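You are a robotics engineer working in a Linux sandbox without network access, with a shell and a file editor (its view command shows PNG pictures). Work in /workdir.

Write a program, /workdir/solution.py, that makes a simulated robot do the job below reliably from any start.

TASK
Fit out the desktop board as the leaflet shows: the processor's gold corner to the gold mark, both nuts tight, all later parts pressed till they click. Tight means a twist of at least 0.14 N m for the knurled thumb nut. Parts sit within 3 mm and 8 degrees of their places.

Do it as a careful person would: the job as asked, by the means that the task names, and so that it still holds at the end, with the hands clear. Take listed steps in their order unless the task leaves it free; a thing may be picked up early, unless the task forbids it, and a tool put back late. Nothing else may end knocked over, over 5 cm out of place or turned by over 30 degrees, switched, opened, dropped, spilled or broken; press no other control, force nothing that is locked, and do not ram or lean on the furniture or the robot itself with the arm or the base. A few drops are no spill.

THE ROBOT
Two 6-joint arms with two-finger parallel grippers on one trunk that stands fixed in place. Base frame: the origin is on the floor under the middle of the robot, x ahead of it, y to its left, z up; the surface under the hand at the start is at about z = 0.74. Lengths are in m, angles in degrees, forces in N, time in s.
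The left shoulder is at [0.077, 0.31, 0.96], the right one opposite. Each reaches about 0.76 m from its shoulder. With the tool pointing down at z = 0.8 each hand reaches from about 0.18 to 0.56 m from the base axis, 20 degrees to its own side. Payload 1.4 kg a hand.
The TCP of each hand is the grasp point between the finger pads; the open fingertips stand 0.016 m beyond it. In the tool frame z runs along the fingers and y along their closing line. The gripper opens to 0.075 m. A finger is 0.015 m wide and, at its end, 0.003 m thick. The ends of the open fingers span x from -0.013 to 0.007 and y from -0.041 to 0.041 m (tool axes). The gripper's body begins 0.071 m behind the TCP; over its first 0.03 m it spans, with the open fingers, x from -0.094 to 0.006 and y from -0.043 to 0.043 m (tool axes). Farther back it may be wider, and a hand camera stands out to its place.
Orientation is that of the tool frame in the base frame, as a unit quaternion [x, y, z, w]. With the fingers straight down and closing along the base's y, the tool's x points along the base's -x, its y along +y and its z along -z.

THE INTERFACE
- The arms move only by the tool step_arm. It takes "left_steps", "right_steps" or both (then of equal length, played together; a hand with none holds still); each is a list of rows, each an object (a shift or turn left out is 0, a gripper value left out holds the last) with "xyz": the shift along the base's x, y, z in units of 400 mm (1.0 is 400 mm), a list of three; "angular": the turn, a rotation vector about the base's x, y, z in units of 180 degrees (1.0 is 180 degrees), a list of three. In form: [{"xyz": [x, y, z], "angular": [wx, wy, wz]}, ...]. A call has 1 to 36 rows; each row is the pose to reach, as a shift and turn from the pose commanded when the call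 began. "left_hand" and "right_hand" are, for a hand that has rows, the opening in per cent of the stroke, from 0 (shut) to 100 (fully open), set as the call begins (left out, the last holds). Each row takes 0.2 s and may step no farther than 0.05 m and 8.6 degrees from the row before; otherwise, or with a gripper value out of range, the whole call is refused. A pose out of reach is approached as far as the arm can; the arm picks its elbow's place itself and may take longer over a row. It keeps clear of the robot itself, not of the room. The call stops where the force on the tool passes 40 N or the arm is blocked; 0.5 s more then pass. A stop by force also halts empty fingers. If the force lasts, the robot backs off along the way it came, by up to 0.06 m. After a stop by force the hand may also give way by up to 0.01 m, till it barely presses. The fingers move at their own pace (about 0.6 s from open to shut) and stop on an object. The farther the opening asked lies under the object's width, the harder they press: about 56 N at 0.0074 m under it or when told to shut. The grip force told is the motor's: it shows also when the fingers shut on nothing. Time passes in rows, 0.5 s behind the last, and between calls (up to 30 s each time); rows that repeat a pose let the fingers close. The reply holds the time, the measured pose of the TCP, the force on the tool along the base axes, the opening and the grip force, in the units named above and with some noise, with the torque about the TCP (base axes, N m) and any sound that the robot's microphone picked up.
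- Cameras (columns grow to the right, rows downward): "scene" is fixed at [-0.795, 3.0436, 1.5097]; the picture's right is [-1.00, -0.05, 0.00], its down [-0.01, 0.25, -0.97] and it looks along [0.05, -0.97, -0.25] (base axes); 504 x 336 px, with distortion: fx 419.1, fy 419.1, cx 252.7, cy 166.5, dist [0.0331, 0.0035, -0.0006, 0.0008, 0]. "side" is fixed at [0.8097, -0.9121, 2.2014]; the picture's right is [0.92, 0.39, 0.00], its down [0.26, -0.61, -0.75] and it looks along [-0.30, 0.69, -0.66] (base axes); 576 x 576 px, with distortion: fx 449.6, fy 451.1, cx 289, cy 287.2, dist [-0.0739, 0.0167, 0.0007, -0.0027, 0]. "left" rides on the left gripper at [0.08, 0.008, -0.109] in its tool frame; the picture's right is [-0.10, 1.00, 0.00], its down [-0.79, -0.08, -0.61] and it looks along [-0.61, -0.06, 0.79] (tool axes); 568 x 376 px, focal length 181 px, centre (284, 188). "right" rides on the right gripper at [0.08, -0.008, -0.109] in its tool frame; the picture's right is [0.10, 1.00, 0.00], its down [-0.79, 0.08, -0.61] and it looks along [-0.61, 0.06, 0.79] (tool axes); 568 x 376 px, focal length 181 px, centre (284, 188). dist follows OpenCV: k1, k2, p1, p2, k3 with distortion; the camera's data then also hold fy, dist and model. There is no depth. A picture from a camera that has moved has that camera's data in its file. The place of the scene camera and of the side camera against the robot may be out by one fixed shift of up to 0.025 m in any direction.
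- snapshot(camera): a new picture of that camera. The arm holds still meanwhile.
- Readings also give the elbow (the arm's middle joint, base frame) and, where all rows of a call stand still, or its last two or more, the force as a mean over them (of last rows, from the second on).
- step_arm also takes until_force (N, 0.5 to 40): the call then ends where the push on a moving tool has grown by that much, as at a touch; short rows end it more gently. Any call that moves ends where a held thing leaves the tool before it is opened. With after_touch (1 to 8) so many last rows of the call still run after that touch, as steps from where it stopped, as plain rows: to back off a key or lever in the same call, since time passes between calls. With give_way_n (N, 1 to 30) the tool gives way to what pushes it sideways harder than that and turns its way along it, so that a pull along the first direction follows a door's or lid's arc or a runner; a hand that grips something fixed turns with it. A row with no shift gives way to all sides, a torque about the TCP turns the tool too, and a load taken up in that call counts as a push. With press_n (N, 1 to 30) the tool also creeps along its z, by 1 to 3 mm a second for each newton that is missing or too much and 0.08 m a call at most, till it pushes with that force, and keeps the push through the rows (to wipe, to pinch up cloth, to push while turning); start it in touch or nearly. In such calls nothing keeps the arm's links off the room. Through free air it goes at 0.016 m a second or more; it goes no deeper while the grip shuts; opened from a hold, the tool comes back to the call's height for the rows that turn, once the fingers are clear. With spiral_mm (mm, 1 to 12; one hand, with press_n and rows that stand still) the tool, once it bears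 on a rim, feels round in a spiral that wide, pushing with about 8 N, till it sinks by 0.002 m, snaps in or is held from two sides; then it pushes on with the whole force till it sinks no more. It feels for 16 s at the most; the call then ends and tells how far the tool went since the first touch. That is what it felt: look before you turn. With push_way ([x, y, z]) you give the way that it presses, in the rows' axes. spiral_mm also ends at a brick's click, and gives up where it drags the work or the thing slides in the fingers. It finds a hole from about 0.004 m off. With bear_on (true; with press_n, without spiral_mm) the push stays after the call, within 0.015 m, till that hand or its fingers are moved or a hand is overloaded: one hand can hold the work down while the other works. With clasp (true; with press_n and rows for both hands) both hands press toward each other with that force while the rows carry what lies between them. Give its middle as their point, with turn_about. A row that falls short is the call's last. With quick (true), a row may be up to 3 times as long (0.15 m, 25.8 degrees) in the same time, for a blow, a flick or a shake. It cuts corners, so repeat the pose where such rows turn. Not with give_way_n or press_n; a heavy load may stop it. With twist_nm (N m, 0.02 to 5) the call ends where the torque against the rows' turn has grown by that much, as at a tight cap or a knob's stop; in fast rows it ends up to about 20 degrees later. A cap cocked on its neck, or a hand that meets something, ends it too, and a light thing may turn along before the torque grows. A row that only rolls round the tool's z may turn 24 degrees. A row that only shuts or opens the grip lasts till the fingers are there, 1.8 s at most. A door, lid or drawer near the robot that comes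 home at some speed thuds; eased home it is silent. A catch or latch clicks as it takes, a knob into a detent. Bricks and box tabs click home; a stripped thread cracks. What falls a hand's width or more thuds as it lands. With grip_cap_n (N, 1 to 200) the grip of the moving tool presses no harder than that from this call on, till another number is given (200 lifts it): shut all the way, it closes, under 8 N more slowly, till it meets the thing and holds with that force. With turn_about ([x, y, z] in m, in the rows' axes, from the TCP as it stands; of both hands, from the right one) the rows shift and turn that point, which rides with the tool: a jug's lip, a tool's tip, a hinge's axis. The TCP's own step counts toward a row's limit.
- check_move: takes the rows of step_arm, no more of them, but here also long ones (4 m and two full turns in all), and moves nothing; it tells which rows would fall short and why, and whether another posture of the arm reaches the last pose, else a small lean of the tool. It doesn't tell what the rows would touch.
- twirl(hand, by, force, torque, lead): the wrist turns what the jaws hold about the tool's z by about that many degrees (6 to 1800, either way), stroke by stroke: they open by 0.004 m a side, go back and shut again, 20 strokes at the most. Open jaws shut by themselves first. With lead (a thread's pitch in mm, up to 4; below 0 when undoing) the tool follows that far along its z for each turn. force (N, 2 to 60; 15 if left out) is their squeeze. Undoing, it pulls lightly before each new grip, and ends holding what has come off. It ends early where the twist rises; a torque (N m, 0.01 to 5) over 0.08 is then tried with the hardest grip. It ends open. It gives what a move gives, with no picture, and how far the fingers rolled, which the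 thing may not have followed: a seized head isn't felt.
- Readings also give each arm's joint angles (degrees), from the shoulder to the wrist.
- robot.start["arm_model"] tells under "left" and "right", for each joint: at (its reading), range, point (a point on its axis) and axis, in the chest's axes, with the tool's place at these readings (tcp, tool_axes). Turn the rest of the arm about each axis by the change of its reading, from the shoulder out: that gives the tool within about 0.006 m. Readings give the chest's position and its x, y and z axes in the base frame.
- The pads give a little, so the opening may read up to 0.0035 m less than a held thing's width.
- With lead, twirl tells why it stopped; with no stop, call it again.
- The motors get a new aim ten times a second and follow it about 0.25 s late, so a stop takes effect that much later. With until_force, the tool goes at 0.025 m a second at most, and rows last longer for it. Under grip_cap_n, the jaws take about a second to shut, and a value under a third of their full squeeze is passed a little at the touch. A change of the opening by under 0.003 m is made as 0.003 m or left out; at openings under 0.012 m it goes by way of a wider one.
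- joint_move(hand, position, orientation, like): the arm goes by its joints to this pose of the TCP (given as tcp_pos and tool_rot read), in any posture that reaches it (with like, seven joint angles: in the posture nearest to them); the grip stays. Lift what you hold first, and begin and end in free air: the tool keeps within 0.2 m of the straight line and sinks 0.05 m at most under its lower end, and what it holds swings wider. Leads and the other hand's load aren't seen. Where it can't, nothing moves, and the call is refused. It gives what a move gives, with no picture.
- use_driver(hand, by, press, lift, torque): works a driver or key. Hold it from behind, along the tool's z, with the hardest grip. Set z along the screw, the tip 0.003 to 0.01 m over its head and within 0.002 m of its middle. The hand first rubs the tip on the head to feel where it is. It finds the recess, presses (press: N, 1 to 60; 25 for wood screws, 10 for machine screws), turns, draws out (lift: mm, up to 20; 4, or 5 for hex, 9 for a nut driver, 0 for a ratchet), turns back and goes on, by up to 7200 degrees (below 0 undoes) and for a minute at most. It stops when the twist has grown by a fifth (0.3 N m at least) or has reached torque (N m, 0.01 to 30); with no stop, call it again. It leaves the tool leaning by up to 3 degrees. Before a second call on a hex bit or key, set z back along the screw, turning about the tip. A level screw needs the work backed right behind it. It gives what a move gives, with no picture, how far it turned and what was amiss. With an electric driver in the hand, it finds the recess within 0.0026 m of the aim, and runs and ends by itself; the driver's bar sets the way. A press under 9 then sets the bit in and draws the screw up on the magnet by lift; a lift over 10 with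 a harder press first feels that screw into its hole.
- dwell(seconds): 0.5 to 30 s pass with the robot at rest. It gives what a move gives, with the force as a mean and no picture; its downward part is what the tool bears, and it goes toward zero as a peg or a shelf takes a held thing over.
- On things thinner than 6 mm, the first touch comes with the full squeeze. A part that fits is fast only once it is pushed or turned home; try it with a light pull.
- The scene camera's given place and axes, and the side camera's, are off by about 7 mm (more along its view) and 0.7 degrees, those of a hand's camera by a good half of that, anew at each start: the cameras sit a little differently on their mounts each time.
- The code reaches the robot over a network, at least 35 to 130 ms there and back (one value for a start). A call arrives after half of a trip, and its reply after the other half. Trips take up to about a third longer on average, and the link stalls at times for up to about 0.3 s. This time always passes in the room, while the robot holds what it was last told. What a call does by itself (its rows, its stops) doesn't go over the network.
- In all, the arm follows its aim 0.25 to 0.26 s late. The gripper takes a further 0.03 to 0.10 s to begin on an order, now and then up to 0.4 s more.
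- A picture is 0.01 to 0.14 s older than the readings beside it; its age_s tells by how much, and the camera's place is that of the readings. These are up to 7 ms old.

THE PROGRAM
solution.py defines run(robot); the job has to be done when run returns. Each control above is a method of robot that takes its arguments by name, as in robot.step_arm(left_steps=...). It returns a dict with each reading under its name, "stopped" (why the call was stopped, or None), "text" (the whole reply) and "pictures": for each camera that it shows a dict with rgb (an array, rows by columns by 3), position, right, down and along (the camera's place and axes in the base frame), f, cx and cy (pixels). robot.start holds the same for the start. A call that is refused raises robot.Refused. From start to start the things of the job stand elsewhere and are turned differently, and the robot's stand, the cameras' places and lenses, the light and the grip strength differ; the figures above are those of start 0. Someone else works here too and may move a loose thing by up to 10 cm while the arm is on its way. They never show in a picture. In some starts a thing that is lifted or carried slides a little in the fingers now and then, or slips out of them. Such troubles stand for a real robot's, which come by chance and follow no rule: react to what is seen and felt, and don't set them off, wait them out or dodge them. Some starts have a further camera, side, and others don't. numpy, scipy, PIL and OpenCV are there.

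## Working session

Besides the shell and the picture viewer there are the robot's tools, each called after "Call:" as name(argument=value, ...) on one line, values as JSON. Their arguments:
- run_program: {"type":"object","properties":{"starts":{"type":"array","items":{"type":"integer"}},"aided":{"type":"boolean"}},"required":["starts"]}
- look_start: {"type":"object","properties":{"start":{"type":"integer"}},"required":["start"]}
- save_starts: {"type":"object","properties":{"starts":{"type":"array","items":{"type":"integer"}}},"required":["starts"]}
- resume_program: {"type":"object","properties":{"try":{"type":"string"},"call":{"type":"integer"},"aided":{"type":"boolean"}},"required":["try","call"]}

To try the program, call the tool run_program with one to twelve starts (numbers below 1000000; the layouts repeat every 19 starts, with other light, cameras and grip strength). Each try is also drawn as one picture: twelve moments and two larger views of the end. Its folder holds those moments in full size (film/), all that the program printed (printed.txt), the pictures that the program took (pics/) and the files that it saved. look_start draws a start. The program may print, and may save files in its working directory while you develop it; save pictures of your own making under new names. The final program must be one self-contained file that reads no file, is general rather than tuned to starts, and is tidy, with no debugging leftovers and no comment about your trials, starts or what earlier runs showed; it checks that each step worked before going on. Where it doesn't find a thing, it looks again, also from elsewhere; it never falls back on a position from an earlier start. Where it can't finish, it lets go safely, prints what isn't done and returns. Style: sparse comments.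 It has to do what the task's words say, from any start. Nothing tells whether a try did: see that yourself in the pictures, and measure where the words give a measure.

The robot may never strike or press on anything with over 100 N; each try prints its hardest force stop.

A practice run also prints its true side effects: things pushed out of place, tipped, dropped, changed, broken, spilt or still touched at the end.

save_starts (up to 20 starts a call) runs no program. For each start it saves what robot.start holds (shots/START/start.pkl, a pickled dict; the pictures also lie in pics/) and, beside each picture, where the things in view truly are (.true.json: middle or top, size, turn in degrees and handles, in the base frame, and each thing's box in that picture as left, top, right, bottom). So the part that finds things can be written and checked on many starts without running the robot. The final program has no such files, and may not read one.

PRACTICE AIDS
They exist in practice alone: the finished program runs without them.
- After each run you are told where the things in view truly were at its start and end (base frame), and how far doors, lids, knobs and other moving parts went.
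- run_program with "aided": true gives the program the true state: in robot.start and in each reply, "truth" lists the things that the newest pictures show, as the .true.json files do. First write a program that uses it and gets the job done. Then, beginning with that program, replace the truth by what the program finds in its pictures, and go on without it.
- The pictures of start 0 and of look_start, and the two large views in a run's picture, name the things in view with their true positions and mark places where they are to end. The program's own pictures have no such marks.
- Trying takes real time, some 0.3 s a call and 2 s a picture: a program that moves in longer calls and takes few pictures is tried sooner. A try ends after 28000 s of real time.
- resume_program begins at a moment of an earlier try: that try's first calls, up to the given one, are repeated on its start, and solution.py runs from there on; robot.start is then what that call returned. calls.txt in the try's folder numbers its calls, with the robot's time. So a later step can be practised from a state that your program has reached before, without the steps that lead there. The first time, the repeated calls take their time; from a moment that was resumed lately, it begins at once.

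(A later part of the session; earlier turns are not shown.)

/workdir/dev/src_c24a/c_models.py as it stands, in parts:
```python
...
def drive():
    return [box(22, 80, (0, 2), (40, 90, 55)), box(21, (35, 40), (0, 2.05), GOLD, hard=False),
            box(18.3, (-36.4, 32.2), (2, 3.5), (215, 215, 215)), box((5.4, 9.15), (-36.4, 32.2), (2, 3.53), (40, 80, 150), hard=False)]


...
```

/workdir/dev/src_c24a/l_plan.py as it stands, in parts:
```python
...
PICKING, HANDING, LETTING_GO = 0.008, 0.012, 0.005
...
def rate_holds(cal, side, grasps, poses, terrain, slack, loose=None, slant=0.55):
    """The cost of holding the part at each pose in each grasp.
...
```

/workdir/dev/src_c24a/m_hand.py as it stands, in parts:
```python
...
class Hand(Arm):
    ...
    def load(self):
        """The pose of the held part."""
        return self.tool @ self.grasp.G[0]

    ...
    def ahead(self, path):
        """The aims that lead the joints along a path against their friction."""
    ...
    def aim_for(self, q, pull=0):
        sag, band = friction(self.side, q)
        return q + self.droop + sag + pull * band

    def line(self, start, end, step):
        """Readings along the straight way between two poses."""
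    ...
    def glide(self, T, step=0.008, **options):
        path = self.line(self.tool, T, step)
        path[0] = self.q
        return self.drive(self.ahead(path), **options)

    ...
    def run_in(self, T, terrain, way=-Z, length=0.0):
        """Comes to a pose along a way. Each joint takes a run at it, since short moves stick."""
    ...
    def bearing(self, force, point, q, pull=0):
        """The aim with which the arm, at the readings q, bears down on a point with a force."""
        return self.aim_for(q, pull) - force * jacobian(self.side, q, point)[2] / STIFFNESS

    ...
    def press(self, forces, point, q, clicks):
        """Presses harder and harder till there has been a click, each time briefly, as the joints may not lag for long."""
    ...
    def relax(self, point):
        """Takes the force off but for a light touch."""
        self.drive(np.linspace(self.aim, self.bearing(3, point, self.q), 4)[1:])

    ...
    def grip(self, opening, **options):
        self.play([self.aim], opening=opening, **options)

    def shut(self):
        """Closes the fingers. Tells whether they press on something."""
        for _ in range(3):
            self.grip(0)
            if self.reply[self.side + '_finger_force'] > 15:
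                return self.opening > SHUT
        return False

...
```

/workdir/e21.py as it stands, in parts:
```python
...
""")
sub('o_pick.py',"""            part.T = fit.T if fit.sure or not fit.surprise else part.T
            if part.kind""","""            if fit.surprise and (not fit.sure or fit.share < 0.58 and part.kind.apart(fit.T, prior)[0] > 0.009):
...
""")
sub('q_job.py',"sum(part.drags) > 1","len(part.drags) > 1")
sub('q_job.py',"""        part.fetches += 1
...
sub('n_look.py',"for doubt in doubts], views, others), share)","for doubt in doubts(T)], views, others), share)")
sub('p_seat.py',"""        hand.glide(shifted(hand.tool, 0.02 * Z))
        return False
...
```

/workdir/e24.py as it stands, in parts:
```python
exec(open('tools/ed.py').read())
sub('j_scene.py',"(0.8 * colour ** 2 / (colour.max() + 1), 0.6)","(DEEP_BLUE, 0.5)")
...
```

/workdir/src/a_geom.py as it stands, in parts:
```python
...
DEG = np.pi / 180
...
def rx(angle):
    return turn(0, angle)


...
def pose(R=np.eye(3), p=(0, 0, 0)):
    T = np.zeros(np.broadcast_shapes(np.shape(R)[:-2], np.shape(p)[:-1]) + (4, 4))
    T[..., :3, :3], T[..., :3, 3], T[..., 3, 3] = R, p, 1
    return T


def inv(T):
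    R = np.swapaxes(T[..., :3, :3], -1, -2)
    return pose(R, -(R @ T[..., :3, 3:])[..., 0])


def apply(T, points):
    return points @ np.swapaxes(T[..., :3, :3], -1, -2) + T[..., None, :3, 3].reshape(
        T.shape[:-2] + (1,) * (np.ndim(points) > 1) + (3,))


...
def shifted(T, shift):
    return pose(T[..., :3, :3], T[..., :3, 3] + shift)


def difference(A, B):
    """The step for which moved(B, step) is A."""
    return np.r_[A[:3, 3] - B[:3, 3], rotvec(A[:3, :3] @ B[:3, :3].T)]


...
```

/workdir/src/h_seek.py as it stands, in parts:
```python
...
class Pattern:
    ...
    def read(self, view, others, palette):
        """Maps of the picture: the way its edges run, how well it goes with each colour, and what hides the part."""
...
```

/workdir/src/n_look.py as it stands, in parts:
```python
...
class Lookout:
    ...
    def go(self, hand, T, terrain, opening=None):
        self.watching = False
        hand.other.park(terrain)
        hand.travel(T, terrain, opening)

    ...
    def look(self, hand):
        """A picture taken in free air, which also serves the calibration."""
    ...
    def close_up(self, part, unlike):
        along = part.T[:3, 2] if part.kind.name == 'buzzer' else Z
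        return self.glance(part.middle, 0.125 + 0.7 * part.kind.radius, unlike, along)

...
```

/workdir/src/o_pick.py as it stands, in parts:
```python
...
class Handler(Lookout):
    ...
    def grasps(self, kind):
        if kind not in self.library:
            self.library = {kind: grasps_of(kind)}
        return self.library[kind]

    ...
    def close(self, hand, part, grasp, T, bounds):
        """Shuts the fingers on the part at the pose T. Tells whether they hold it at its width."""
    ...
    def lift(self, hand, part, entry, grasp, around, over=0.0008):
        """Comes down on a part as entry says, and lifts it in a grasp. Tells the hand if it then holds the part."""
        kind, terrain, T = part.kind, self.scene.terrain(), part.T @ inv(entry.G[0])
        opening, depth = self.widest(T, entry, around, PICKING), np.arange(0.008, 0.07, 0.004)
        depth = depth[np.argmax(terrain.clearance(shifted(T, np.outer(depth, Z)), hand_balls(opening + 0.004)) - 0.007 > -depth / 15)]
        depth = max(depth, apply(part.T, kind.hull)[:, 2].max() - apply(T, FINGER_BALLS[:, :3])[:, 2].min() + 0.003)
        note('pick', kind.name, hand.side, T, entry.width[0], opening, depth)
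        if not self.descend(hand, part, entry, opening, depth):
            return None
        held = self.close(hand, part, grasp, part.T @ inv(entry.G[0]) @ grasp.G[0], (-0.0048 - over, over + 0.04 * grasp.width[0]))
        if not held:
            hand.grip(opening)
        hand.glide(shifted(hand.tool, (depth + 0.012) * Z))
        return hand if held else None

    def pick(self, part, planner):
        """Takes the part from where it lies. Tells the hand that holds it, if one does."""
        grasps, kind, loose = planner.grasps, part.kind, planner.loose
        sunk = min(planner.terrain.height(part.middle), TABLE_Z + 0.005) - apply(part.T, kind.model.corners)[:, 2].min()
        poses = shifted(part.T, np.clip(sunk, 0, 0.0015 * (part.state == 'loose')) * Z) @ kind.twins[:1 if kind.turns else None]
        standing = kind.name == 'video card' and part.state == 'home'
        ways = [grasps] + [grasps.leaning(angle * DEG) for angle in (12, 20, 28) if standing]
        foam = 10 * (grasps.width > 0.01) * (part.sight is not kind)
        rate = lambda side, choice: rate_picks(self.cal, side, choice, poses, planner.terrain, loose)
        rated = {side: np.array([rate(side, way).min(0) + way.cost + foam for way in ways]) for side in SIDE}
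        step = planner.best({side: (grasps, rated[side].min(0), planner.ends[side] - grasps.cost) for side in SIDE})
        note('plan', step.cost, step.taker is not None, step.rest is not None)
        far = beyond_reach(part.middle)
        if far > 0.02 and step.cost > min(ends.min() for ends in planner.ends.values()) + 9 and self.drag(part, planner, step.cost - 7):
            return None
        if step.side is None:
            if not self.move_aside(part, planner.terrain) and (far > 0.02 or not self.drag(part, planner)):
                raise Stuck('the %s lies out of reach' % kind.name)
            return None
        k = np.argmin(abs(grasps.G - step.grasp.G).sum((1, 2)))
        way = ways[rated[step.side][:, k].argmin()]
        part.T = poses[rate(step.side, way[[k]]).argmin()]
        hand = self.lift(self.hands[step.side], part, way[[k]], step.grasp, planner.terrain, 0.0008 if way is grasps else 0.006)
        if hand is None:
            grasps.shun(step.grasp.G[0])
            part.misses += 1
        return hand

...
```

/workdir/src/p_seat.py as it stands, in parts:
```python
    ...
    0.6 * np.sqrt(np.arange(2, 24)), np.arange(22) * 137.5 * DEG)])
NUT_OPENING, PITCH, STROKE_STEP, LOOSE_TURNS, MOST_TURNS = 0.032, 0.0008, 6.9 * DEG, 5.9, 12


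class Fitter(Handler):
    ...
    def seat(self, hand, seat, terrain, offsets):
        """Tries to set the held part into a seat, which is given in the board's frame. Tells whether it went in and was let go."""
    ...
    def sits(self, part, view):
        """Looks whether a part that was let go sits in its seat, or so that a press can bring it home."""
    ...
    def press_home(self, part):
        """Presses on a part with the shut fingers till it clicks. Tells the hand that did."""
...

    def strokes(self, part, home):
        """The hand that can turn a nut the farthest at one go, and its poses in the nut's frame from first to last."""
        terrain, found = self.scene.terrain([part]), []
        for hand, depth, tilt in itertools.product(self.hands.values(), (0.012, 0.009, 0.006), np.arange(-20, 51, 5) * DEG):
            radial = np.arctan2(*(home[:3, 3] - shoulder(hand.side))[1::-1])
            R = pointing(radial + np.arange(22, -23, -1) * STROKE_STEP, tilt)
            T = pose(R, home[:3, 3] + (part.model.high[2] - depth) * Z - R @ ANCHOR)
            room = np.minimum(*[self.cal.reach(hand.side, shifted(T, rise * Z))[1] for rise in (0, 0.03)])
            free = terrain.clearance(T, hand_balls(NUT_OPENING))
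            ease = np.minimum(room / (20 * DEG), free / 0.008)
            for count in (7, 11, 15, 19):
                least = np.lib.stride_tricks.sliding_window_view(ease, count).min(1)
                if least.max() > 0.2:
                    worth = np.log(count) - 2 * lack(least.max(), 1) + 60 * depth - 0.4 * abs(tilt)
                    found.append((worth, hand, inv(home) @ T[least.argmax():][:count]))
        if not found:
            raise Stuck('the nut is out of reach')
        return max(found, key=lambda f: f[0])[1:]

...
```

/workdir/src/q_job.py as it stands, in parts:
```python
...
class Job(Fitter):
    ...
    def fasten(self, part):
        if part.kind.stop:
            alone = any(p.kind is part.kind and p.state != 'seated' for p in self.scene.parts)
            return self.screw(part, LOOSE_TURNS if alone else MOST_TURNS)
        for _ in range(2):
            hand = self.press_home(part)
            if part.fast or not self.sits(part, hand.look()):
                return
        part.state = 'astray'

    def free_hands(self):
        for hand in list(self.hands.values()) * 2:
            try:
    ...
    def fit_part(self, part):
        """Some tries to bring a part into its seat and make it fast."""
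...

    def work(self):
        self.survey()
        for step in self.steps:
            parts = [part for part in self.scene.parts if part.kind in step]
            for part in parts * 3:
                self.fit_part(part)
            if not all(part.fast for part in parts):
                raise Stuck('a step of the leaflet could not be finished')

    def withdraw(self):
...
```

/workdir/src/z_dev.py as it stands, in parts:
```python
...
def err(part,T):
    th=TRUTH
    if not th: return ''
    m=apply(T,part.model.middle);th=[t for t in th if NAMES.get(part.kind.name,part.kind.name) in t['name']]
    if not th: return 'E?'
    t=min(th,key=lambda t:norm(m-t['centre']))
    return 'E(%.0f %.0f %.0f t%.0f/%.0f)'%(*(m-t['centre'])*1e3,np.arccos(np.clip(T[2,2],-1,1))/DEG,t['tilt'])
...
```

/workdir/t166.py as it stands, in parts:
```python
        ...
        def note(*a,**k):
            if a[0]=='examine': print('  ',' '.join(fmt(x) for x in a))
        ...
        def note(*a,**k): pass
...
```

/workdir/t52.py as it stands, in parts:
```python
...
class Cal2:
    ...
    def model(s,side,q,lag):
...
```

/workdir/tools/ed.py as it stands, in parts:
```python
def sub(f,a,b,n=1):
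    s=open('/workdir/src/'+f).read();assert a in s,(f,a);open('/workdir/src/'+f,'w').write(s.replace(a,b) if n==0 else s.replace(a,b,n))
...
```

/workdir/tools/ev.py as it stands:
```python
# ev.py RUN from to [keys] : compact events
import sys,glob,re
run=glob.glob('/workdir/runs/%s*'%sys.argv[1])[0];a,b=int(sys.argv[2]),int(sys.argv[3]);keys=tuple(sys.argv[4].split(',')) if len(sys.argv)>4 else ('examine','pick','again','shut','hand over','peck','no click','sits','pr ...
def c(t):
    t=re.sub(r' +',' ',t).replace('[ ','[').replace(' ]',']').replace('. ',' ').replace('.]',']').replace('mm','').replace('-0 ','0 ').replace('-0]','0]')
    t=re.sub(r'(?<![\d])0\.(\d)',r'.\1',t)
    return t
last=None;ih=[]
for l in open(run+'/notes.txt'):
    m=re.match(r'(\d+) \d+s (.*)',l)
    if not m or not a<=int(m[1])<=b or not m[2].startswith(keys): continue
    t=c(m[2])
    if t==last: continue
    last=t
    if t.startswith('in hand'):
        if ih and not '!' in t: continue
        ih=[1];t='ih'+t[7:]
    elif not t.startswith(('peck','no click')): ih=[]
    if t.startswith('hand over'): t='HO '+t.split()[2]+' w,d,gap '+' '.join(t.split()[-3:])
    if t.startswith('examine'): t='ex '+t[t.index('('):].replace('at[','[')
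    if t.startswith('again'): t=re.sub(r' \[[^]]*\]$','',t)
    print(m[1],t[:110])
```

```bash
cd /workdir && python3 tools/ev.py 049_start151 839 1119 "examine,pick,plan,shut,hand over,peck,no click,sits,pressed,STUCK,lay,in hand,next" | cut -c1-105 | head -100
```

```text
841 ex ((.77 .74 1)) [594 125 745] z[0 0 1] y[0 1 0] E(1 -4 0 t0/1)
841 plan inf False False
841 pick clock cell left at[592 129 768] z[.24 -.25 -.94] y[.92 -.24 .3] 10.6 21.8 16.2
851 shut 6.9 [10.6] 57
855 lay down at[338 -163 740] z[0 0 1] y[0 1 0] at[337 -161 741] z[.01 -.01 1] y[0 1 .01]
860 ex ((.46 .71 1)) [336 -164 740] z[.01 -.01 1] y[.16 .99 .01] E(9 -2 8 t1/90)
862 ex ((.70 .57 1)) [326 -163 740] z[.1 .03 .99] y[.15 .99 -.04] E(0 0 7 t6/90)
862 plan 5.39 False False
862 pick clock cell right at[326 -175 766] z[.02 .61 -.79] y[.98 -.15 -.09] 3.2 19.2 13.6
867 ex ((.49 .52 .57) (.28 .67 .65)) [327 -163 740] z[.02 .01 1] y[.13 .99 -.01] E(0 0 8 t1/90)
869 ex ((.93 .86 .55) (.91 .68 .59) (.37 .36 .47)) [324 -166 739] z[.07 -.03 1] y[-.41 .91 .05] E(-3 -3 7
869 plan 5.38 False False
869 pick clock cell right at[320 -155 767] z[.22 -.56 -.8] y[-.91 -.42 .05] 3.2 19.2 13.3
874 ex ((1.09 .96 .72) (1.09 .96 .72) (1.09 .96 .72) (1.09 .96 .72) (.27 .41 .62)) [320 -168 742] z[.93 .
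874 plan 29 True False
874 pick clock cell right at[329 -161 756] z[.13 -.32 -.94] y[-.93 -.36 0] 20.1 36.1 8.0
881 shut 18.0 [20.1] 57
883 ih .95/.57/.8 [.6 -.2 .3 0 0 0]
883 next [inf] 21 True False
885 ih .71/.81/.8 [0 0 -.1 0 -.1 0]
885 HO right w,d,gap 3.2 16.0 [2.7]
889 shut 1.9 [3.2] 57
893 ih .52/.91/.8 [-.1 -.1 0 .1 .1 -.1]
893 next [inf] 12.73 True False
895 ih .57/.90/.8! [-1.4 -.1 1 -1.1 -.9 .1]
895 HO left w,d,gap 3.2 16.0 [5.7]
899 shut 2.0 [3.2] 57
903 ih .54/.83/.9 [-.8 0 -.5 0 .1 -.1]
903 next [3.74] 3.74 False False
907 ih .48/.89/.9 [-1 -.1 -2 0 .5 0]
914 ih .65/.88/.9! [-1.7 -.4 -.8 .4 -8.1 -.7]
916 next [inf] 17.58 True False
919 ih .21/.64/.7! [-3.6 1 -1.9 -1.8 1.7 1.4]
919 HO right w,d,gap 3.2 22.0 [7]
923 shut 2.1 [3.2] 57
927 ih .45/.78/1.0 [.4 .2 -.1 .1 .3 -.1]
927 next [inf] 11.84 True False
929 ih .59/.63/1.0! [3.5 .1 -6.1 1.3 4.3 -2.1]
929 HO left w,d,gap 3.2 18.0 [10]
933 shut .00 [3.2] 44
937 ih .61/.65/1.0! [6.3 .3 2.8 1.1 -3.4 -1.4]
937 next [inf] 15.18 True False
939 ih .81/.85/1.0! [-7.2 -1.2 -6.6 -6.5 6.1 2.7]
939 HO left w,d,gap 20.1 18.0 [-3.2]
940 ih .78/.85/1.0 [-1 0 -.5 0 .8 0]
940 next [inf] 15.99 True False
942 ih .40/.69/1.0 [-.3 -.2 .1 .1 .1 0]
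942 HO left w,d,gap 3.2 18.0 [10]
946 shut .00 [3.2] 44
950 ih .35/.73/1.0 [-.1 .1 .1 .2 -.1 .1]
950 next [inf] 19.18 True False
950 STUCK there is no way to get the clock cell to its place
953 lay down at[393 20 764] z[.33 .57 -.75] y[-.34 -.67 -.66] at[391 21 765] z[.32 .58 -.75] y[-.35 -.66 
957 ex ((1.26 .99 1)) [388 16 758] z[.3 .52 -.8] y[-.38 -.7 -.6] E(2 -1 0 t143/0)
957 plan 12.57 True False
957 pick clock cell left at[391 21 766] z[.11 .18 -.98] y[.87 -.49 .01] 3.2 19.2 13.6
964 shut 2.1 [3.2] 57
966 ih .90/.93/.6 [.1 .2 0 0 .1 0]
966 next [inf] 11.85 True False
968 ih .15/.91/.6 [-.3 .3 -.1 0 0 .1]
968 HO left w,d,gap 3.2 16.0 [5.2]
972 shut 1.9 [3.2] 57
976 ih .65/.84/.9 [.8 .1 .4 0 -.4 0]
976 next [3.68] 3.68 False False
980 ih .50/.90/.9 [0 0 1.4 -.1 .7 -.1]
988 peck -.8 [-.5 -.2 .2 .9 .5 -.1] 7.2 E(-1 -2 1 t1/141)
1000 no click None [-.3 -.6 0 1.8 .4 -.4] 6.7 E(0 -1 1 t2/141)
1004 sits .57/.95/.7 [.2 .3 -.8 .6 .5 -1.2] E(0 -2 0 t1/150)
1032 pressed right at[574 -31 792] z[.45 .23 -.86] y[-.46 .89 -.01] False
1033 sits .15/.96/.2 [0 -.1 -.7 .2 0 .1] E(0 0 0 t0/152)
1036 sits .89/.98/1.0 [.3 -.5 .1 .2 0 .2] E(0 -1 1 t0/152)
1065 pressed left at[573 -20 792] z[.54 -.34 -.77] y[.53 .85 0] False
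1066 sits .59/.87/.4 [-.4 -.6 0 .2 -.1 .3] E(0 -1 1 t0/150)
1069 ex ((.88 .99 1)) [583 -32 758] z[-.01 -.01 1] y[.03 1 .01] E(3 -6 3 t1/150)
1069 plan 14.49 False False
1069 pick clock cell right at[583 -38 789] z[.03 .58 -.81] y[1 -.03 .01] 3.2 12.8 24.0
1080 shut 1.8 [3.2] 57
1082 ih .44/.98/.4 [.7 0 .3 0 .2 0]
1082 next [4.02] 4.02 False False
1086 ih .76/.99/.8 [-.5 -.1 2.4 .2 .3 0]
1094 ih .55/.87/.5! [-.8 -.1 1.6 .4 -2.9 0]
1094 peck -1.9 [-.5 -.1 -.5 -2.8 .5 .5] 8.8 E(-1 -1 0 t3/150)
1103 no click None [-.5 -1 -.5 -2.1 .5 .6] 8.8 E(0 -1 0 t2/150)
1107 sits .86/.96/1.0 [-.3 -.8 -.7 .1 .9 -.2] E(0 -1 0 t1/150)
```

```bash
cd /workdir && grep -n "^def cell" -A6 src/c_models.py; cat tools/shots.py | head -30; cat src/k_grasp.py
```

```text
119:def cell():
120-    return [disc((0, 10), 20, 3.2, SILVER, axis=0, sides=20)]
121-
122-
123:def cell_top():
124-    angles = np.radians(np.linspace(-23.6, 203.6, 13))
125-    return [prism(np.c_[10.1 * np.cos(angles), 10 + 10.1 * np.sin(angles)], 0, 3.2, SILVER)]
126-
127-
128-def drive():
129-    return [box(22, 80, (0, 2), (40, 90, 55)), box(21, (35, 40), (0, 2.05), GOLD, hard=False),
# usage: shots.py RUN cols zoom call[r|f]...   draws noted views with their fitted models
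import sys
exec(open('/workdir/tools/base.py').read());exec(open('/workdir/src/z_dev.py').read())
run=glob.glob('runs/%s*'%sys.argv[1])[0];SH,LG,RU=logs(os.path.basename(run));K={k.name:k for s in leaflet() for k in s}
cols,k=int(sys.argv[2]),float(sys.argv[3]);ims=[];lab=[]
for a in sys.argv[4:]:
    raw=a.endswith('r');full=a.endswith('f');n=int(a.rstrip('rf'))
    for c,name,v,show in SH:
        if c==n:
            th=[(K[m[0]].model if m else BOARD,T) for m,T in show]
            if full or not th: fr=(0,0,568,376);z=1
            else:
                px=project(v['camera'],apply(th[0][1],th[0][0].middle));h=int(210/k);u,w=int(np.clip(px[0],h,568-h)),int(np.clip(px[1],h,376-h));fr=(u-h,w-h,u+h,w+h);z=int(k)
            ims.append(outline(v['pixels'] if v['pixels'].ndim==3 else cv2.imdecode(v['pixels'],1),[] if raw else th[:1],v['camera'],fr,z));lab.append('%d %s'%(c,name))
sheet(ims,cols,'v/a.png',1,lab)


# ---------------------------------------------------------------- ways to hold a part

ANCHOR = np.array([-1, 0, 12]) * MM
WIDEST = 0.0695


def lack(value, enough):
    return np.maximum(1 - value / enough, 0) ** 2


def finger_face():
    """Points of a finger's inner face as x, setback and z. The pad's come first, then a guard around it."""
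    pad = [(x, 0, z) for z in np.arange(13.6, -9, -2) for x in np.arange(4.5, -8, -2.4)]
    guard = [(x, 1.3, z) for z in np.arange(17, -13, -5) for x in (8, 0.88 * z - 23)] + [(x, 1.3, 17) for x in (-4, 0, 4)]
    guard += [(x, 1.3 - 0.05 * (z + 12), z) for z in np.arange(-12, -60, -9) for x in np.linspace(7, 0.88 * z - 22, 5)]
    return np.array(pad + guard) * MM, len(pad)


def anchors(low, high, narrow):
    """Places for the fingertip on a face: along its middle lines, at its corners and along its long edges."""
    insets = np.array([-1, 1.5, 4, 7, 12]) * MM
    middle, half = (low + high) / 2, (high - low) / 2
    steps = [[s * (h - inset) for inset in insets if inset < h - MM for s in (1, -1)] * (not thin)
             for h, thin in zip(half, narrow)]
    places = [(0, 0)] + [(u, 0) for u in steps[0]] + [(0, v) for v in steps[1]]
    places += [(u, v) for u in steps[0][2:8] for v in steps[1][2:8] if abs(half[0] - abs(u) - half[1] + abs(v)) < MM]
    for k in (0, 1):
        if half[k] > 0.025:
            places += [(along, across)[::1 - 2 * k] for along in half[k] * np.array([-0.6, 0.6]) for across in steps[1 - k][2::]]
    return middle + np.array(places)


class Grasps:
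    """Poses of a part in the tool frame, each with the fingers' distance, a cost, and how much farther they may open."""

    def __init__(self, G, width, cost, play):
        self.G, self.width, self.cost, self.play = G, width, cost, play

    def __getitem__(self, index):
        return Grasps(self.G[index], self.width[index], self.cost[index], self.play[index])

    def __len__(self):
        return len(self.cost)

    def shun(self, G):
        """Makes the grasps dear that are like one that failed."""
        alike = (self.G[:, :3, :3] * G[:3, :3]).sum((1, 2)) > 1 + 2 * np.cos(22 * DEG)
        self.cost = self.cost + 4 * alike * (norm(apply(self.G @ inv(G), ANCHOR) - ANCHOR) < 0.012)

    def leaning(self, angle):
        """Deep grasps on a standing card's top edge, come at aslant. The card swings square as the fingers shut."""
        at = apply(inv(self.G), ANCHOR - 0.005 * Z)
        fits = (abs(self.G[:, 1, 0]) > 0.99) & (self.G[:, 2, 2] < -0.85) & (abs(at[:, 2] - 0.057) < 0.004)
        swing = pose(ry(angle), at - at @ ry(angle).T)
        return Grasps(self.G @ swing, self.width + 0.03 * abs(angle), np.where(fits, self.cost + 1 + abs(angle), np.inf), self.play)


def tools_on(solid, axis, skews=()):
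    """Sets of the tool's poses with the fingers on both sides of a solid, each with its extra cost."""
    low, high, across = solid.corners.min(0), solid.corners.max(0), [(axis + 1) % 3, (axis + 2) % 3]
    round_about = np.argmax(abs(solid.normals[-1])) if len(solid.corners) > 16 else None
    spots = anchors(low[across], high[across], [round_about not in (None, axis, k) for k in across])
    places = np.tile((low + high) / 2, (len(spots), 1))
    places[:, across] = spots
    square = np.roll(np.eye(3), axis - 1, 0) @ ry(np.arange(0, 360, 5) * DEG)
    square = np.vstack([square, square @ rz(np.pi)])
    for about, skew in [(0, 0)] + [s[1:] for s in skews if s[0] == axis]:
        R = turn(about, skew * DEG) @ (square[square[:, 2, 2] < -0.2] if skew else square)
        yield pose(R[:, None], places - (R @ ANCHOR)[:, None]).reshape(-1, 4, 4), 1.2 * bool(skew)


def grasps_of(kind):
    found = [close_on(kind, kind.body, batch, extra) for axis in np.flatnonzero(np.ptp(kind.body[0].corners, axis=0) < WIDEST)
             for tools, extra in tools_on(kind.body[0], axis, kind.skews) for batch in np.array_split(tools, 1 + len(tools) // 2000)]
    if kind.tab:
        found.append(close_on(kind, kind.body, *next(tools_on(kind.body[1], 2))))
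        G, width, cost, _ = close_on(kind, [kind.tab], *next(tools_on(kind.tab, 1)))
        guarded = np.vstack([FINGER_BALLS + shift for shift in MM * np.array([(2, 0, 1.5, 0), (-2, 0, 1.5, 0)])])
        play, free = np.zeros(len(G)), np.arange(len(G))
        for slack in np.arange(0.004, 0.0161, 0.001):
            points = np.float32(apply(inv(G[free]), opened(guarded, width.min() + slack)[:, :3]))
            for solid in kind.body:
                if solid is not kind.tab:
                    beside = (points @ np.float32(solid.normals.T) > np.float32(solid.offsets + 0.0003)).any(-1).all(-1)
                    points, free = points[beside], free[beside]
            play[free] = slack
        found.append([a[play > 0.0045] for a in (G, width, cost + 0.5 + 2 * lack(play, 0.012), play)])
    return Grasps(*[np.concatenate(a) for a in zip(*found)])


def close_on(kind, solids, tools, extra):
    """Shuts the fingers from poses in the part's frame, and keeps the grasps that hold."""
    face, pads = finger_face()
    origins, way = np.float32(apply(tools, face * (1, 0, 1))), np.float32(tools[:, :3, 1])
    sides = np.full((2,) + origins.shape[:2], -1, np.float32)
    for solid in solids:
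        slope = (way @ np.float32(solid.normals.T) + np.float32(1e-7)).T[..., None]
        crossings = np.moveaxis(np.float32(solid.offsets) - origins @ np.float32(solid.normals.T), -1, 0) / slope
        ends = np.where(slope > 0, crossings, 1).min(0), np.where(slope < 0, -crossings, 1).min(0)
        np.maximum(sides, np.array(ends) - np.float32(face[:, 1]), out=sides, where=ends[0] + ends[1] > 0)
    stops = sides.max(2)
    touch = (sides[..., :pads] > stops[..., None] - 0.001) & (stops[..., None] > -1)
    count, width = touch.sum(2), stops.sum(0)
    spots = touch @ face[:pads] / np.maximum(count, 1)[..., None]
    slant = (norm(spots[0] - spots[1]) - 0.002) / np.maximum(width, MM)
    G = inv(shifted(tools, way * (stops[0] - stops[1])[:, None] / 2))
    depth = np.minimum(0.0146 - face[:pads, 2], np.minimum(0.009 - face[:pads, 0], face[:pads, 0] + 0.012))
    hold = np.minimum((touch * depth).max(2).min(0), 0.007)
    keep = (count.min(0) >= 4) & (hold > 0.0025) & (slant < 0.5) & (width < WIDEST)
    G, width, spots = G[keep], width[keep], spots.mean(0)[keep]
    lever = norm((apply(G, kind.model.middle) - spots) * (1, 0, 1))
    cost = extra + 10 / count.min(0)[keep] + ((0.007 - hold[keep]) / 0.003) ** 2 + lever / 0.04 + 2 * np.maximum(slant[keep], 0)
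    outline = np.vstack([kind.model.corners[::1 + len(kind.model.corners) // 60], kind.skin.points[::12]])
    keep = hand_distance(apply(G, outline), width[:, None])[1].min(1) > 0.004
    return G[keep], width[keep], cost[keep], np.minimum(0.075 - width[keep], 0.016)
```

```bash
cd /workdir && (ulimit -v 3000000; timeout 200 python3 tools/shots.py 049_start151 4 7 841r 874r 883r 957r 1036r 1069r 976r 1107r); grep -h "cell" shots/18/pics/000_side.true.json | head -3 | cut -c1-300; python3 - <<'E'
import json,glob
for f in glob.glob('/workdir/shots/18/pics/*.true.json'):
    d=json.load(open(f));d=d['things'] if isinstance(d,dict) else d
    for t in d:
        if 'cell' in t['name']: print(t)
E
```

```text
(no output)
```

View /workdir/v/a.png

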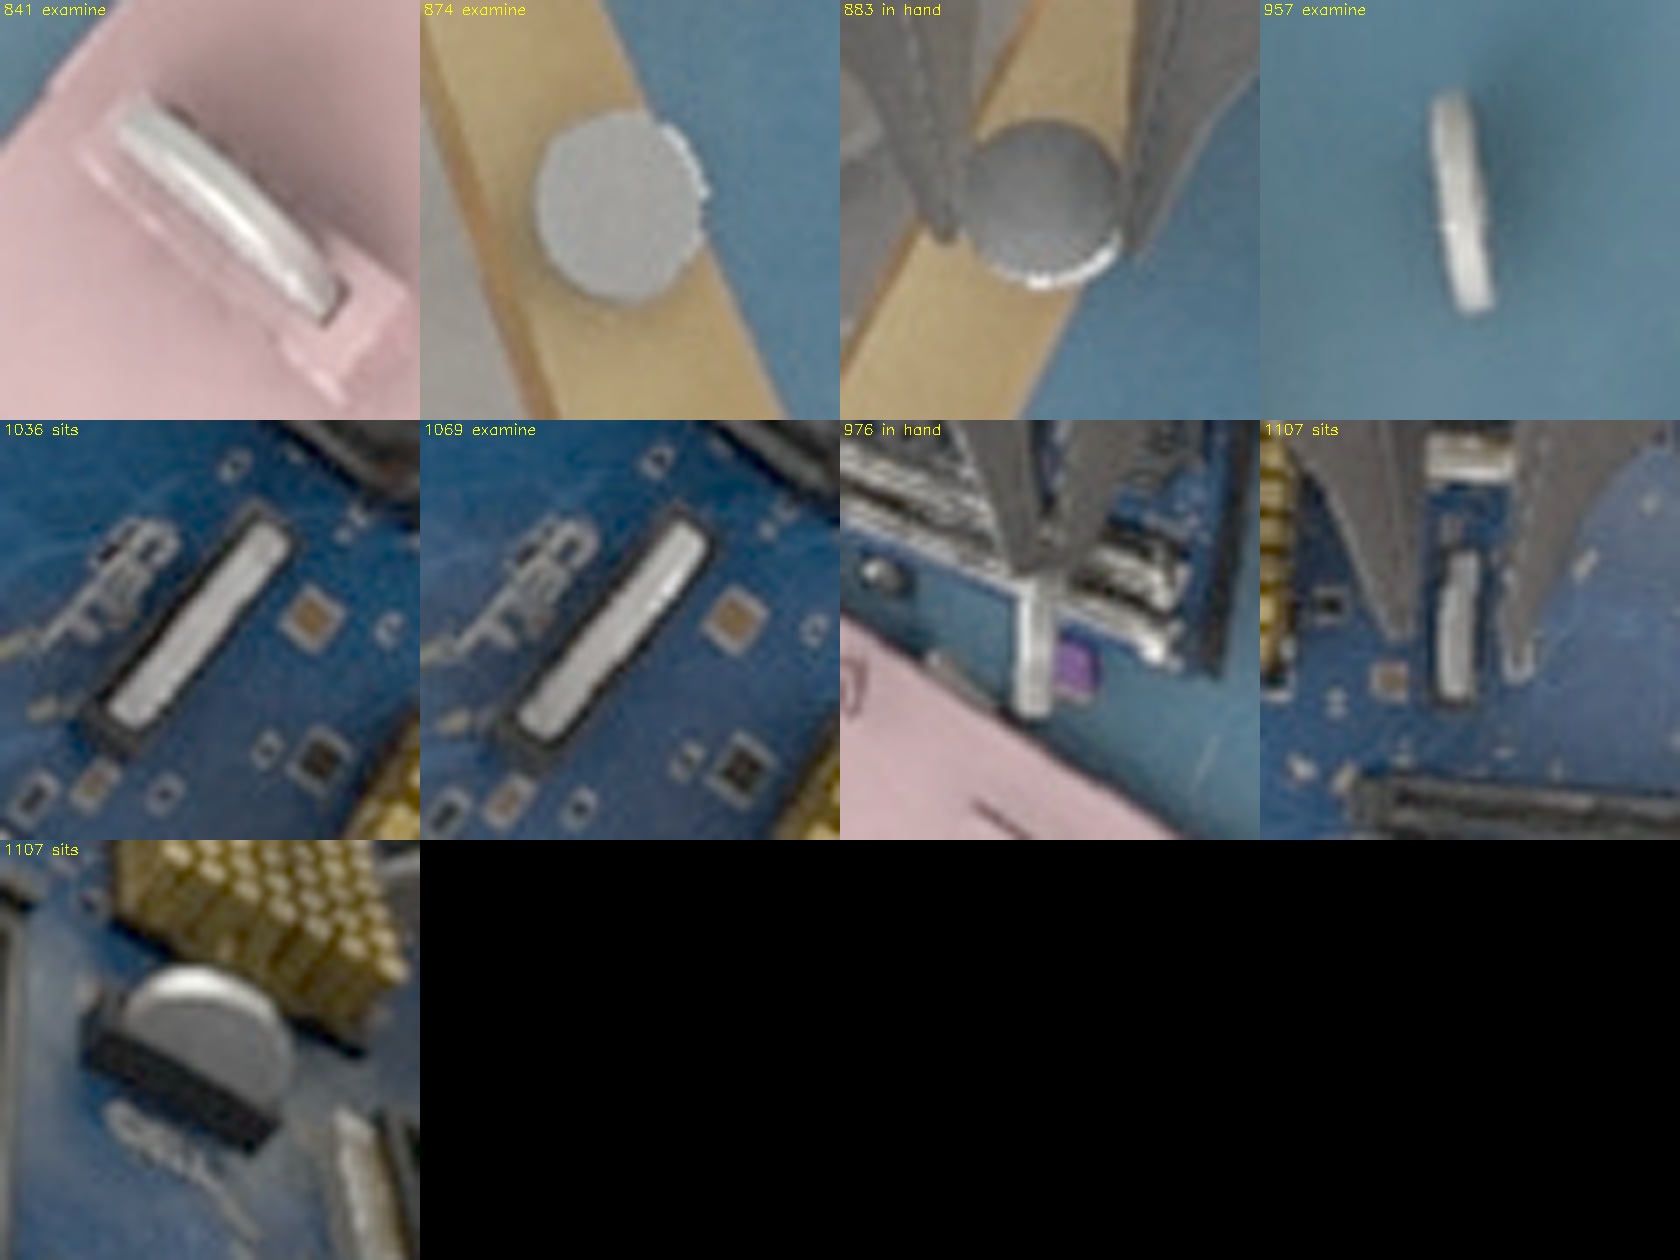

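```bash
cd /workdir && for r in "049_start146 778 935" "049_start138 528 626" "049_start150 811 900" "049_start134 891 964"; do echo == $r; python3 tools/ev.py $r "plan,shut,hand over,peck,no click,pressed,STUCK,lay,again,next,pick" | cut -c1-100 | awk '/again/{a=$0;next} /shut/{print a} {print}' | head -42; done
```

```text
== 049_start146 778 935
781 plan 19.74 False False
781 pick clock cell left at[583 129 764] z[.57 0 -.82] y[0 1 0] 20.1 36.1 19.6
783 again .53/.71/1.0 [0 -2.2 .2 0 0 0] E(1 -2 0 t0/0)
785 shut 26.0 [20.1] 55
790 plan 42 True False
790 pick clock cell left at[589 129 766] z[.42 0 -.91] y[0 1 0] 20.1 36.1 18.9
793 again .49/.80/1.0 [-.2 -.6 .1 0 0 .1] E(0 -1 1 t0/2)
795 shut 26.2 [20.1] 55
800 plan 26 True False
800 pick clock cell left at[593 140 766] z[.01 -.77 -.64] y[1 .01 0] 3.2 19.2 17.2
806 again .36/.54/1.0 [-.1 .6 -.6 0 0 0] E(2 -1 0 t0/4)
808 shut 8.9 [3.2] 55
813 plan 28 False False
813 pick clock cell left at[582 128 765] z[.57 .01 -.82] y[-.02 1 0] 20.1 36.1 19.6
819 again .60/.71/1.0 [-.7 -.8 0 0 0 -.2] E(0 -1 0 t0/0)
821 shut 26.0 [20.1] 55
826 plan 28 True False
826 pick clock cell left at[592 141 766] z[.01 -.77 -.64] y[1 .02 0] 3.2 19.2 17.2
828 again .58/.56/1.0! [2.2 1.2 1.2 0 0 0] E(3 1 2 t0/4)
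830 shut 8.9 [3.2] 55
835 plan 31 False False
835 pick clock cell left at[582 129 766] z[.57 .01 -.82] y[-.02 1 0] 20.1 36.1 19.6
844 again .49/.40/1.0 [.1 -1.7 .4 0 0 -.1] E(1 0 2 t0/3)
846 shut 26.0 [20.1] 54
851 plan 33 True False
851 pick clock cell left at[592 129 772] z[.01 -.82 -.57] y[1 .01 0] 3.2 19.2 11.8
865 again .78/.69/1.0! [1.1 2.4 -1.2 0 0 -.4] E(2 3 4 t0/0)
867 shut 2.1 [3.2] 55
869 next [inf] 23 True False
871 HO left w,d,gap 3.2 16.0 [5.9]
873 again .84/.95/1.0! [-.7 -4.7 -1.4 -4 2.5 .6] E(1 -2 0 t97/92)
875 shut 2.1 [3.2] 55
879 next [inf] 18.19 True False
881 HO right w,d,gap 3.2 16.0 [3.9]
883 again .88/.91/1.0 [1.7 .7 -1.9 0 -.8 -.2] E(3 0 1 t110/111)
885 shut 1.9 [3.2] 55
889 next [11.44] 11.44 False False
910 peck .9 [0 -.2 3.1 -.4 .8 0] -.4 E(0 1 1 t1/1)
922 no click None [.2 0 3.1 -.6 -.2 -.5] -.2 E(0 1 1 t1/1)
935 pressed right at[572 -27 791] z[.44 .24 -.87] y[-.47 .88 0] True
== 049_start138 528 626
532 plan 11.82 False False
532 pick clock cell left at[578 130 773] z[-.05 -.76 -.64] y[1 -.07 0] 3.2 19.2 9.2
541 again .53/.71/1.0 [1.3 1.6 -.8 0 0 .1] E(1 1 0 t0/0)
543 shut 1.9 [3.2] 59
545 next [inf] 15.65 True False
547 HO left w,d,gap 3.2 20.0 [7.3]
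552 again .89/.95/1.0! [1.3 -7.1 -3.4 -1.4 1.4 -4] E(2 -3 -6 t21/18)
554 shut .00 [3.2] 45
558 next [inf] 15.14 True False
560 HO left w,d,gap 3.2 14.0 [6.3]
562 again .88/.93/1.0 [1.2 -.4 -.2 -.3 -1 .3] E(1 -1 -1 t104/109)
564 shut 2.0 [3.2] 59
568 next [inf] 10.14 True False
570 HO right w,d,gap 3.2 18.0 [4.4]
572 again .79/.99/1.0! [-.4 4.9 6.4 -10.7 -2.7 -5.6] E(1 2 3 t119/114)
574 shut 2.0 [3.2] 58
578 next [2.86] 2.86 False False
601 peck .0 [0 2 3.5 -.9 .3 .2] 6.2 E(0 1 0 t1/11)
613 no click None [0 1.2 1.2 -1.7 -.4 -.3] 3.3 E(0 1 0 t2/10)
626 pressed right at[572 -31 792] z[.51 .26 -.82] y[-.47 .88 -.01] True
== 049_start150 811 900
813 plan 16.78 False False
813 pick clock cell left at[600 89 772] z[.03 -.82 -.57] y[1 .04 0] 3.2 19.2 9.3
821 again .70/.73/1.0! [1.4 -6.1 2 0 -.1 .2] E(2 -3 2 t0/0)
823 shut 2.1 [3.2] 50
825 next [4.67] 4.67 False False
856 peck -1.4 [-.4 8.8 -1.2 1 .7 .6] 7.7 E(0 8 -3 t1/5)
860 next [inf] 19.20 True False
863 HO left w,d,gap 3.2 22.0 [5.5]
868 again .63/.85/.8 [-.7 -.8 -1 1.3 .3 -.1] E(2 0 1 t17/23)
870 shut 2.1 [3.2] 50
874 next [inf] 12.60 True False
876 HO right w,d,gap 3.2 18.0 [5.9]
878 again .77/.88/1.0 [2 1.7 -1.5 1 -1.2 -.2] E(3 2 0 t20/22)
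880 shut 2.1 [3.2] 50
884 next [5.95] 5.95 False False
899 next [5.87] 5.87 False False
== 049_start134 891 964
894 plan 19.53 True False
894 pick clock cell left at[570 128 771] z[-.03 -.57 -.82] y[1 -.05 0] 3.2 19.2 13.6
900 again .66/.59/1.0! [4.3 2 .3 0 0 0] E(2 -1 1 t0/0)
902 shut 8.8 [3.2] 57
907 plan 24 True False
907 pick clock cell left at[573 130 772] z[-.04 -.64 -.77] y[1 -.06 0] 3.2 19.2 11.4
912 again .68/.69/1.0! [-.5 -8.8 .6 0 0 -.2] E(-1 -11 1 t0/0)
914 shut 2.0 [3.2] 57
916 next [inf] 17.11 True False
918 HO left w,d,gap 3.2 22.0 [5.6]
920 again .55/.91/1.0! [1.2 -9.7 .2 .7 1.3 -.4] E(5 -15 3 t34/35)
922 shut .00 [3.2] 44
926 next [inf] 17.09 True False
928 HO left w,d,gap 3.2 18.0 [6.5]
930 again .85/.92/1.0! [-2.5 1.6 6 .1 .4 -1.6] E(1 -2 -2 t97/97)
932 shut 2.2 [3.2] 57
936 next [inf] 11.79 True False
938 HO right w,d,gap 3.2 16.0 [4.4]
940 again .82/.95/1.0 [.3 .2 -.2 0 -.2 -.4] E(2 -2 1 t104/103)
942 shut 2.1 [3.2] 57
946 next [4.31] 4.31 False False
960 peck 2.5 [-.2 .3 3.8 -1.3 .7 -.2] 6.2 E(0 0 0 t2/2)
```

```bash
cd /workdir && cat > e25.py <<'E'
exec(open('tools/ed.py').read())
sub('o_pick.py',"""        held = self.close(hand, part, grasp, part.T @ inv(entry.G[0]) @ grasp.G[0], (-0.0048 - over, over + 0.04 * grasp.width[0]))
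        if not held:
            hand.grip(opening)
""","""        for rise in (0, 0.004):
            if rise:
                hand.glide(shifted(hand.tool, rise * Z))
            held = self.close(hand, part, grasp, part.T @ inv(entry.G[0]) @ grasp.G[0], (-0.0048 - over, over + 0.04 * grasp.width[0]))
            on_foam = part.sight is not kind and grasp.width[0] + 0.003 < hand.opening < 0.012
            if not held:
                hand.grip(opening)
            if not on_foam:
                break
""")
sub('o_pick.py',"foam = 10 * (grasps.width > 0.01)","foam = 10 * (1 + 2 * part.misses) * (grasps.width > 0.01)")
sub('p_seat.py',"LOOSE_TURNS, MOST_TURNS = 0.032, 0.0008, 6.9 * DEG, 5.9, 12\n","LOOSE_TURNS, MOST_TURNS = 0.032, 0.0008, 6.9 * DEG, 5.9, 12\nCELL_OPENING, ROLL_STEP = 0.013, 17 * DEG\n")
sub('p_seat.py','''    def strokes(self, part, home):''','''    def roll(self, part):
        """Turns the round cell in its holder step by step, with a press after each, since it clicks only one way round."""
        terrain, middle, R = self.scene.terrain([part]), part.model.middle, rx(np.arange(4) * ROLL_STEP)
        seats, faces = part.seat @ pose(R, middle - R @ middle), self.grasps(part.kind)[self.grasps(part.kind).width < 0.005]
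        cost = [rate_holds(self.cal, side, faces, self.scene.board @ seats, terrain, LETTING_GO) for side in self.hands]
        cost = np.maximum.accumulate(cost, 1)[:, 1:] + faces.cost - 1.5 * np.arange(3)[:, None]
        if np.isinf(cost.min()):
            return
        side, more, k = np.unravel_index(cost.argmin(), cost.shape)
        hand, stroke = list(self.hands.values())[side], seats[:more + 2] @ inv(faces.G[k])
        note('roll', hand.side, cost.min(), more, self.scene.board @ stroke[0], self.scene.board @ stroke[-1])
        self.go(hand, shifted(self.scene.board @ stroke[0], 0.03 * Z), terrain, CELL_OPENING)
        self.look(hand)
        stroke, point, clicks = hand.board @ stroke, apply(hand.board @ part.seat, middle), hand.clicks
        for _ in range(26 // (more + 1)):
            hand.run_in(shifted(stroke[0], 0.001 * Z), self.scene.terrain(), -Z, 0.018)
            if hand.shut() and hand.opening < 0.0045:
                for T in stroke[1:]:
                    if hand.clicks == clicks:
                        path = hand.line(hand.tool, T, 0.005)
                        hand.drive(hand.ahead(path) + np.array([hand.bearing(4, point, q) - hand.aim_for(q) for q in path[1:]]))
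                        note('rolled', difference(hand.tool, T), hand.opening, err(part, part.T))
                        hand.press((29,), point, hand.q, clicks)
                hand.relax(point)
            hand.grip(CELL_OPENING)
            hand.glide(shifted(hand.tool, 0.022 * Z))
            part.fast = hand.clicks > clicks
            if part.fast:
                break

    def strokes(self, part, home):''')
sub('q_job.py',"""            if part.fast or not self.sits(part, hand.look()):
                return
        part.state = 'astray'
""","""            if part.fast or not self.sits(part, hand.look()):
                return
        if part.kind.name == 'clock cell':
            self.roll(part)
        part.state = 'seated' if part.fast else 'astray'
""")
sub('q_job.py','''    def work(self):''','''    def mend(self):
        """Refits a part that has been heard to pop out of its seat. The tall ones are the likeliest."""
        fast = [part for part in self.scene.parts if part.fast and part.kind.clicks]
        if sum(hand.clicks for hand in self.hands.values()) >= len(fast):
            return
        note('POPPED')
        for part in sorted(fast, key=lambda p: -p.T[2, 3] - p.model.high[2])[:5]:
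            if all(self.sits(part, view) for view in self.close_up(part, ())):
                self.press_home(part)
                part.fast, found = True, part.fast
            else:
                part.fast, part.spent, found = False, 0, True
                self.fit_part(part)
            if found:
                break
        self.hands['left'].clicks = sum(part.fast for part in fast) - self.hands['right'].clicks

    def work(self):''')
sub('q_job.py',"""                self.fit_part(part)
            if not all(part.fast for part in parts):
""","""                self.fit_part(part)
            self.mend()
            if not all(part.fast for part in self.scene.parts if part.kind in step or part.state in ('seated', 'astray')):
""")
E
python3 e25.py; grep -n "def rx\|^rx\|def turn" -A3 src/a_geom.py | head -20; grep -h "heard" runs/049_start1*/notes.txt | sed 's/.*heard: *//; s/ |.*//' | sort | uniq -c | sort -rn | head -12
```

```text
21:def turn(axis, angle):
22-    """Rotation matrices about a coordinate axis, for one angle or an array of them."""
23-    c, s = np.cos(angle), np.sin(angle)
24-    R = np.zeros(np.shape(angle) + (3, 3))
--
30:def rx(angle):
31-    return turn(0, angle)
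32-
33-
    146 snap
      3 pop
      1 thud, thud
```

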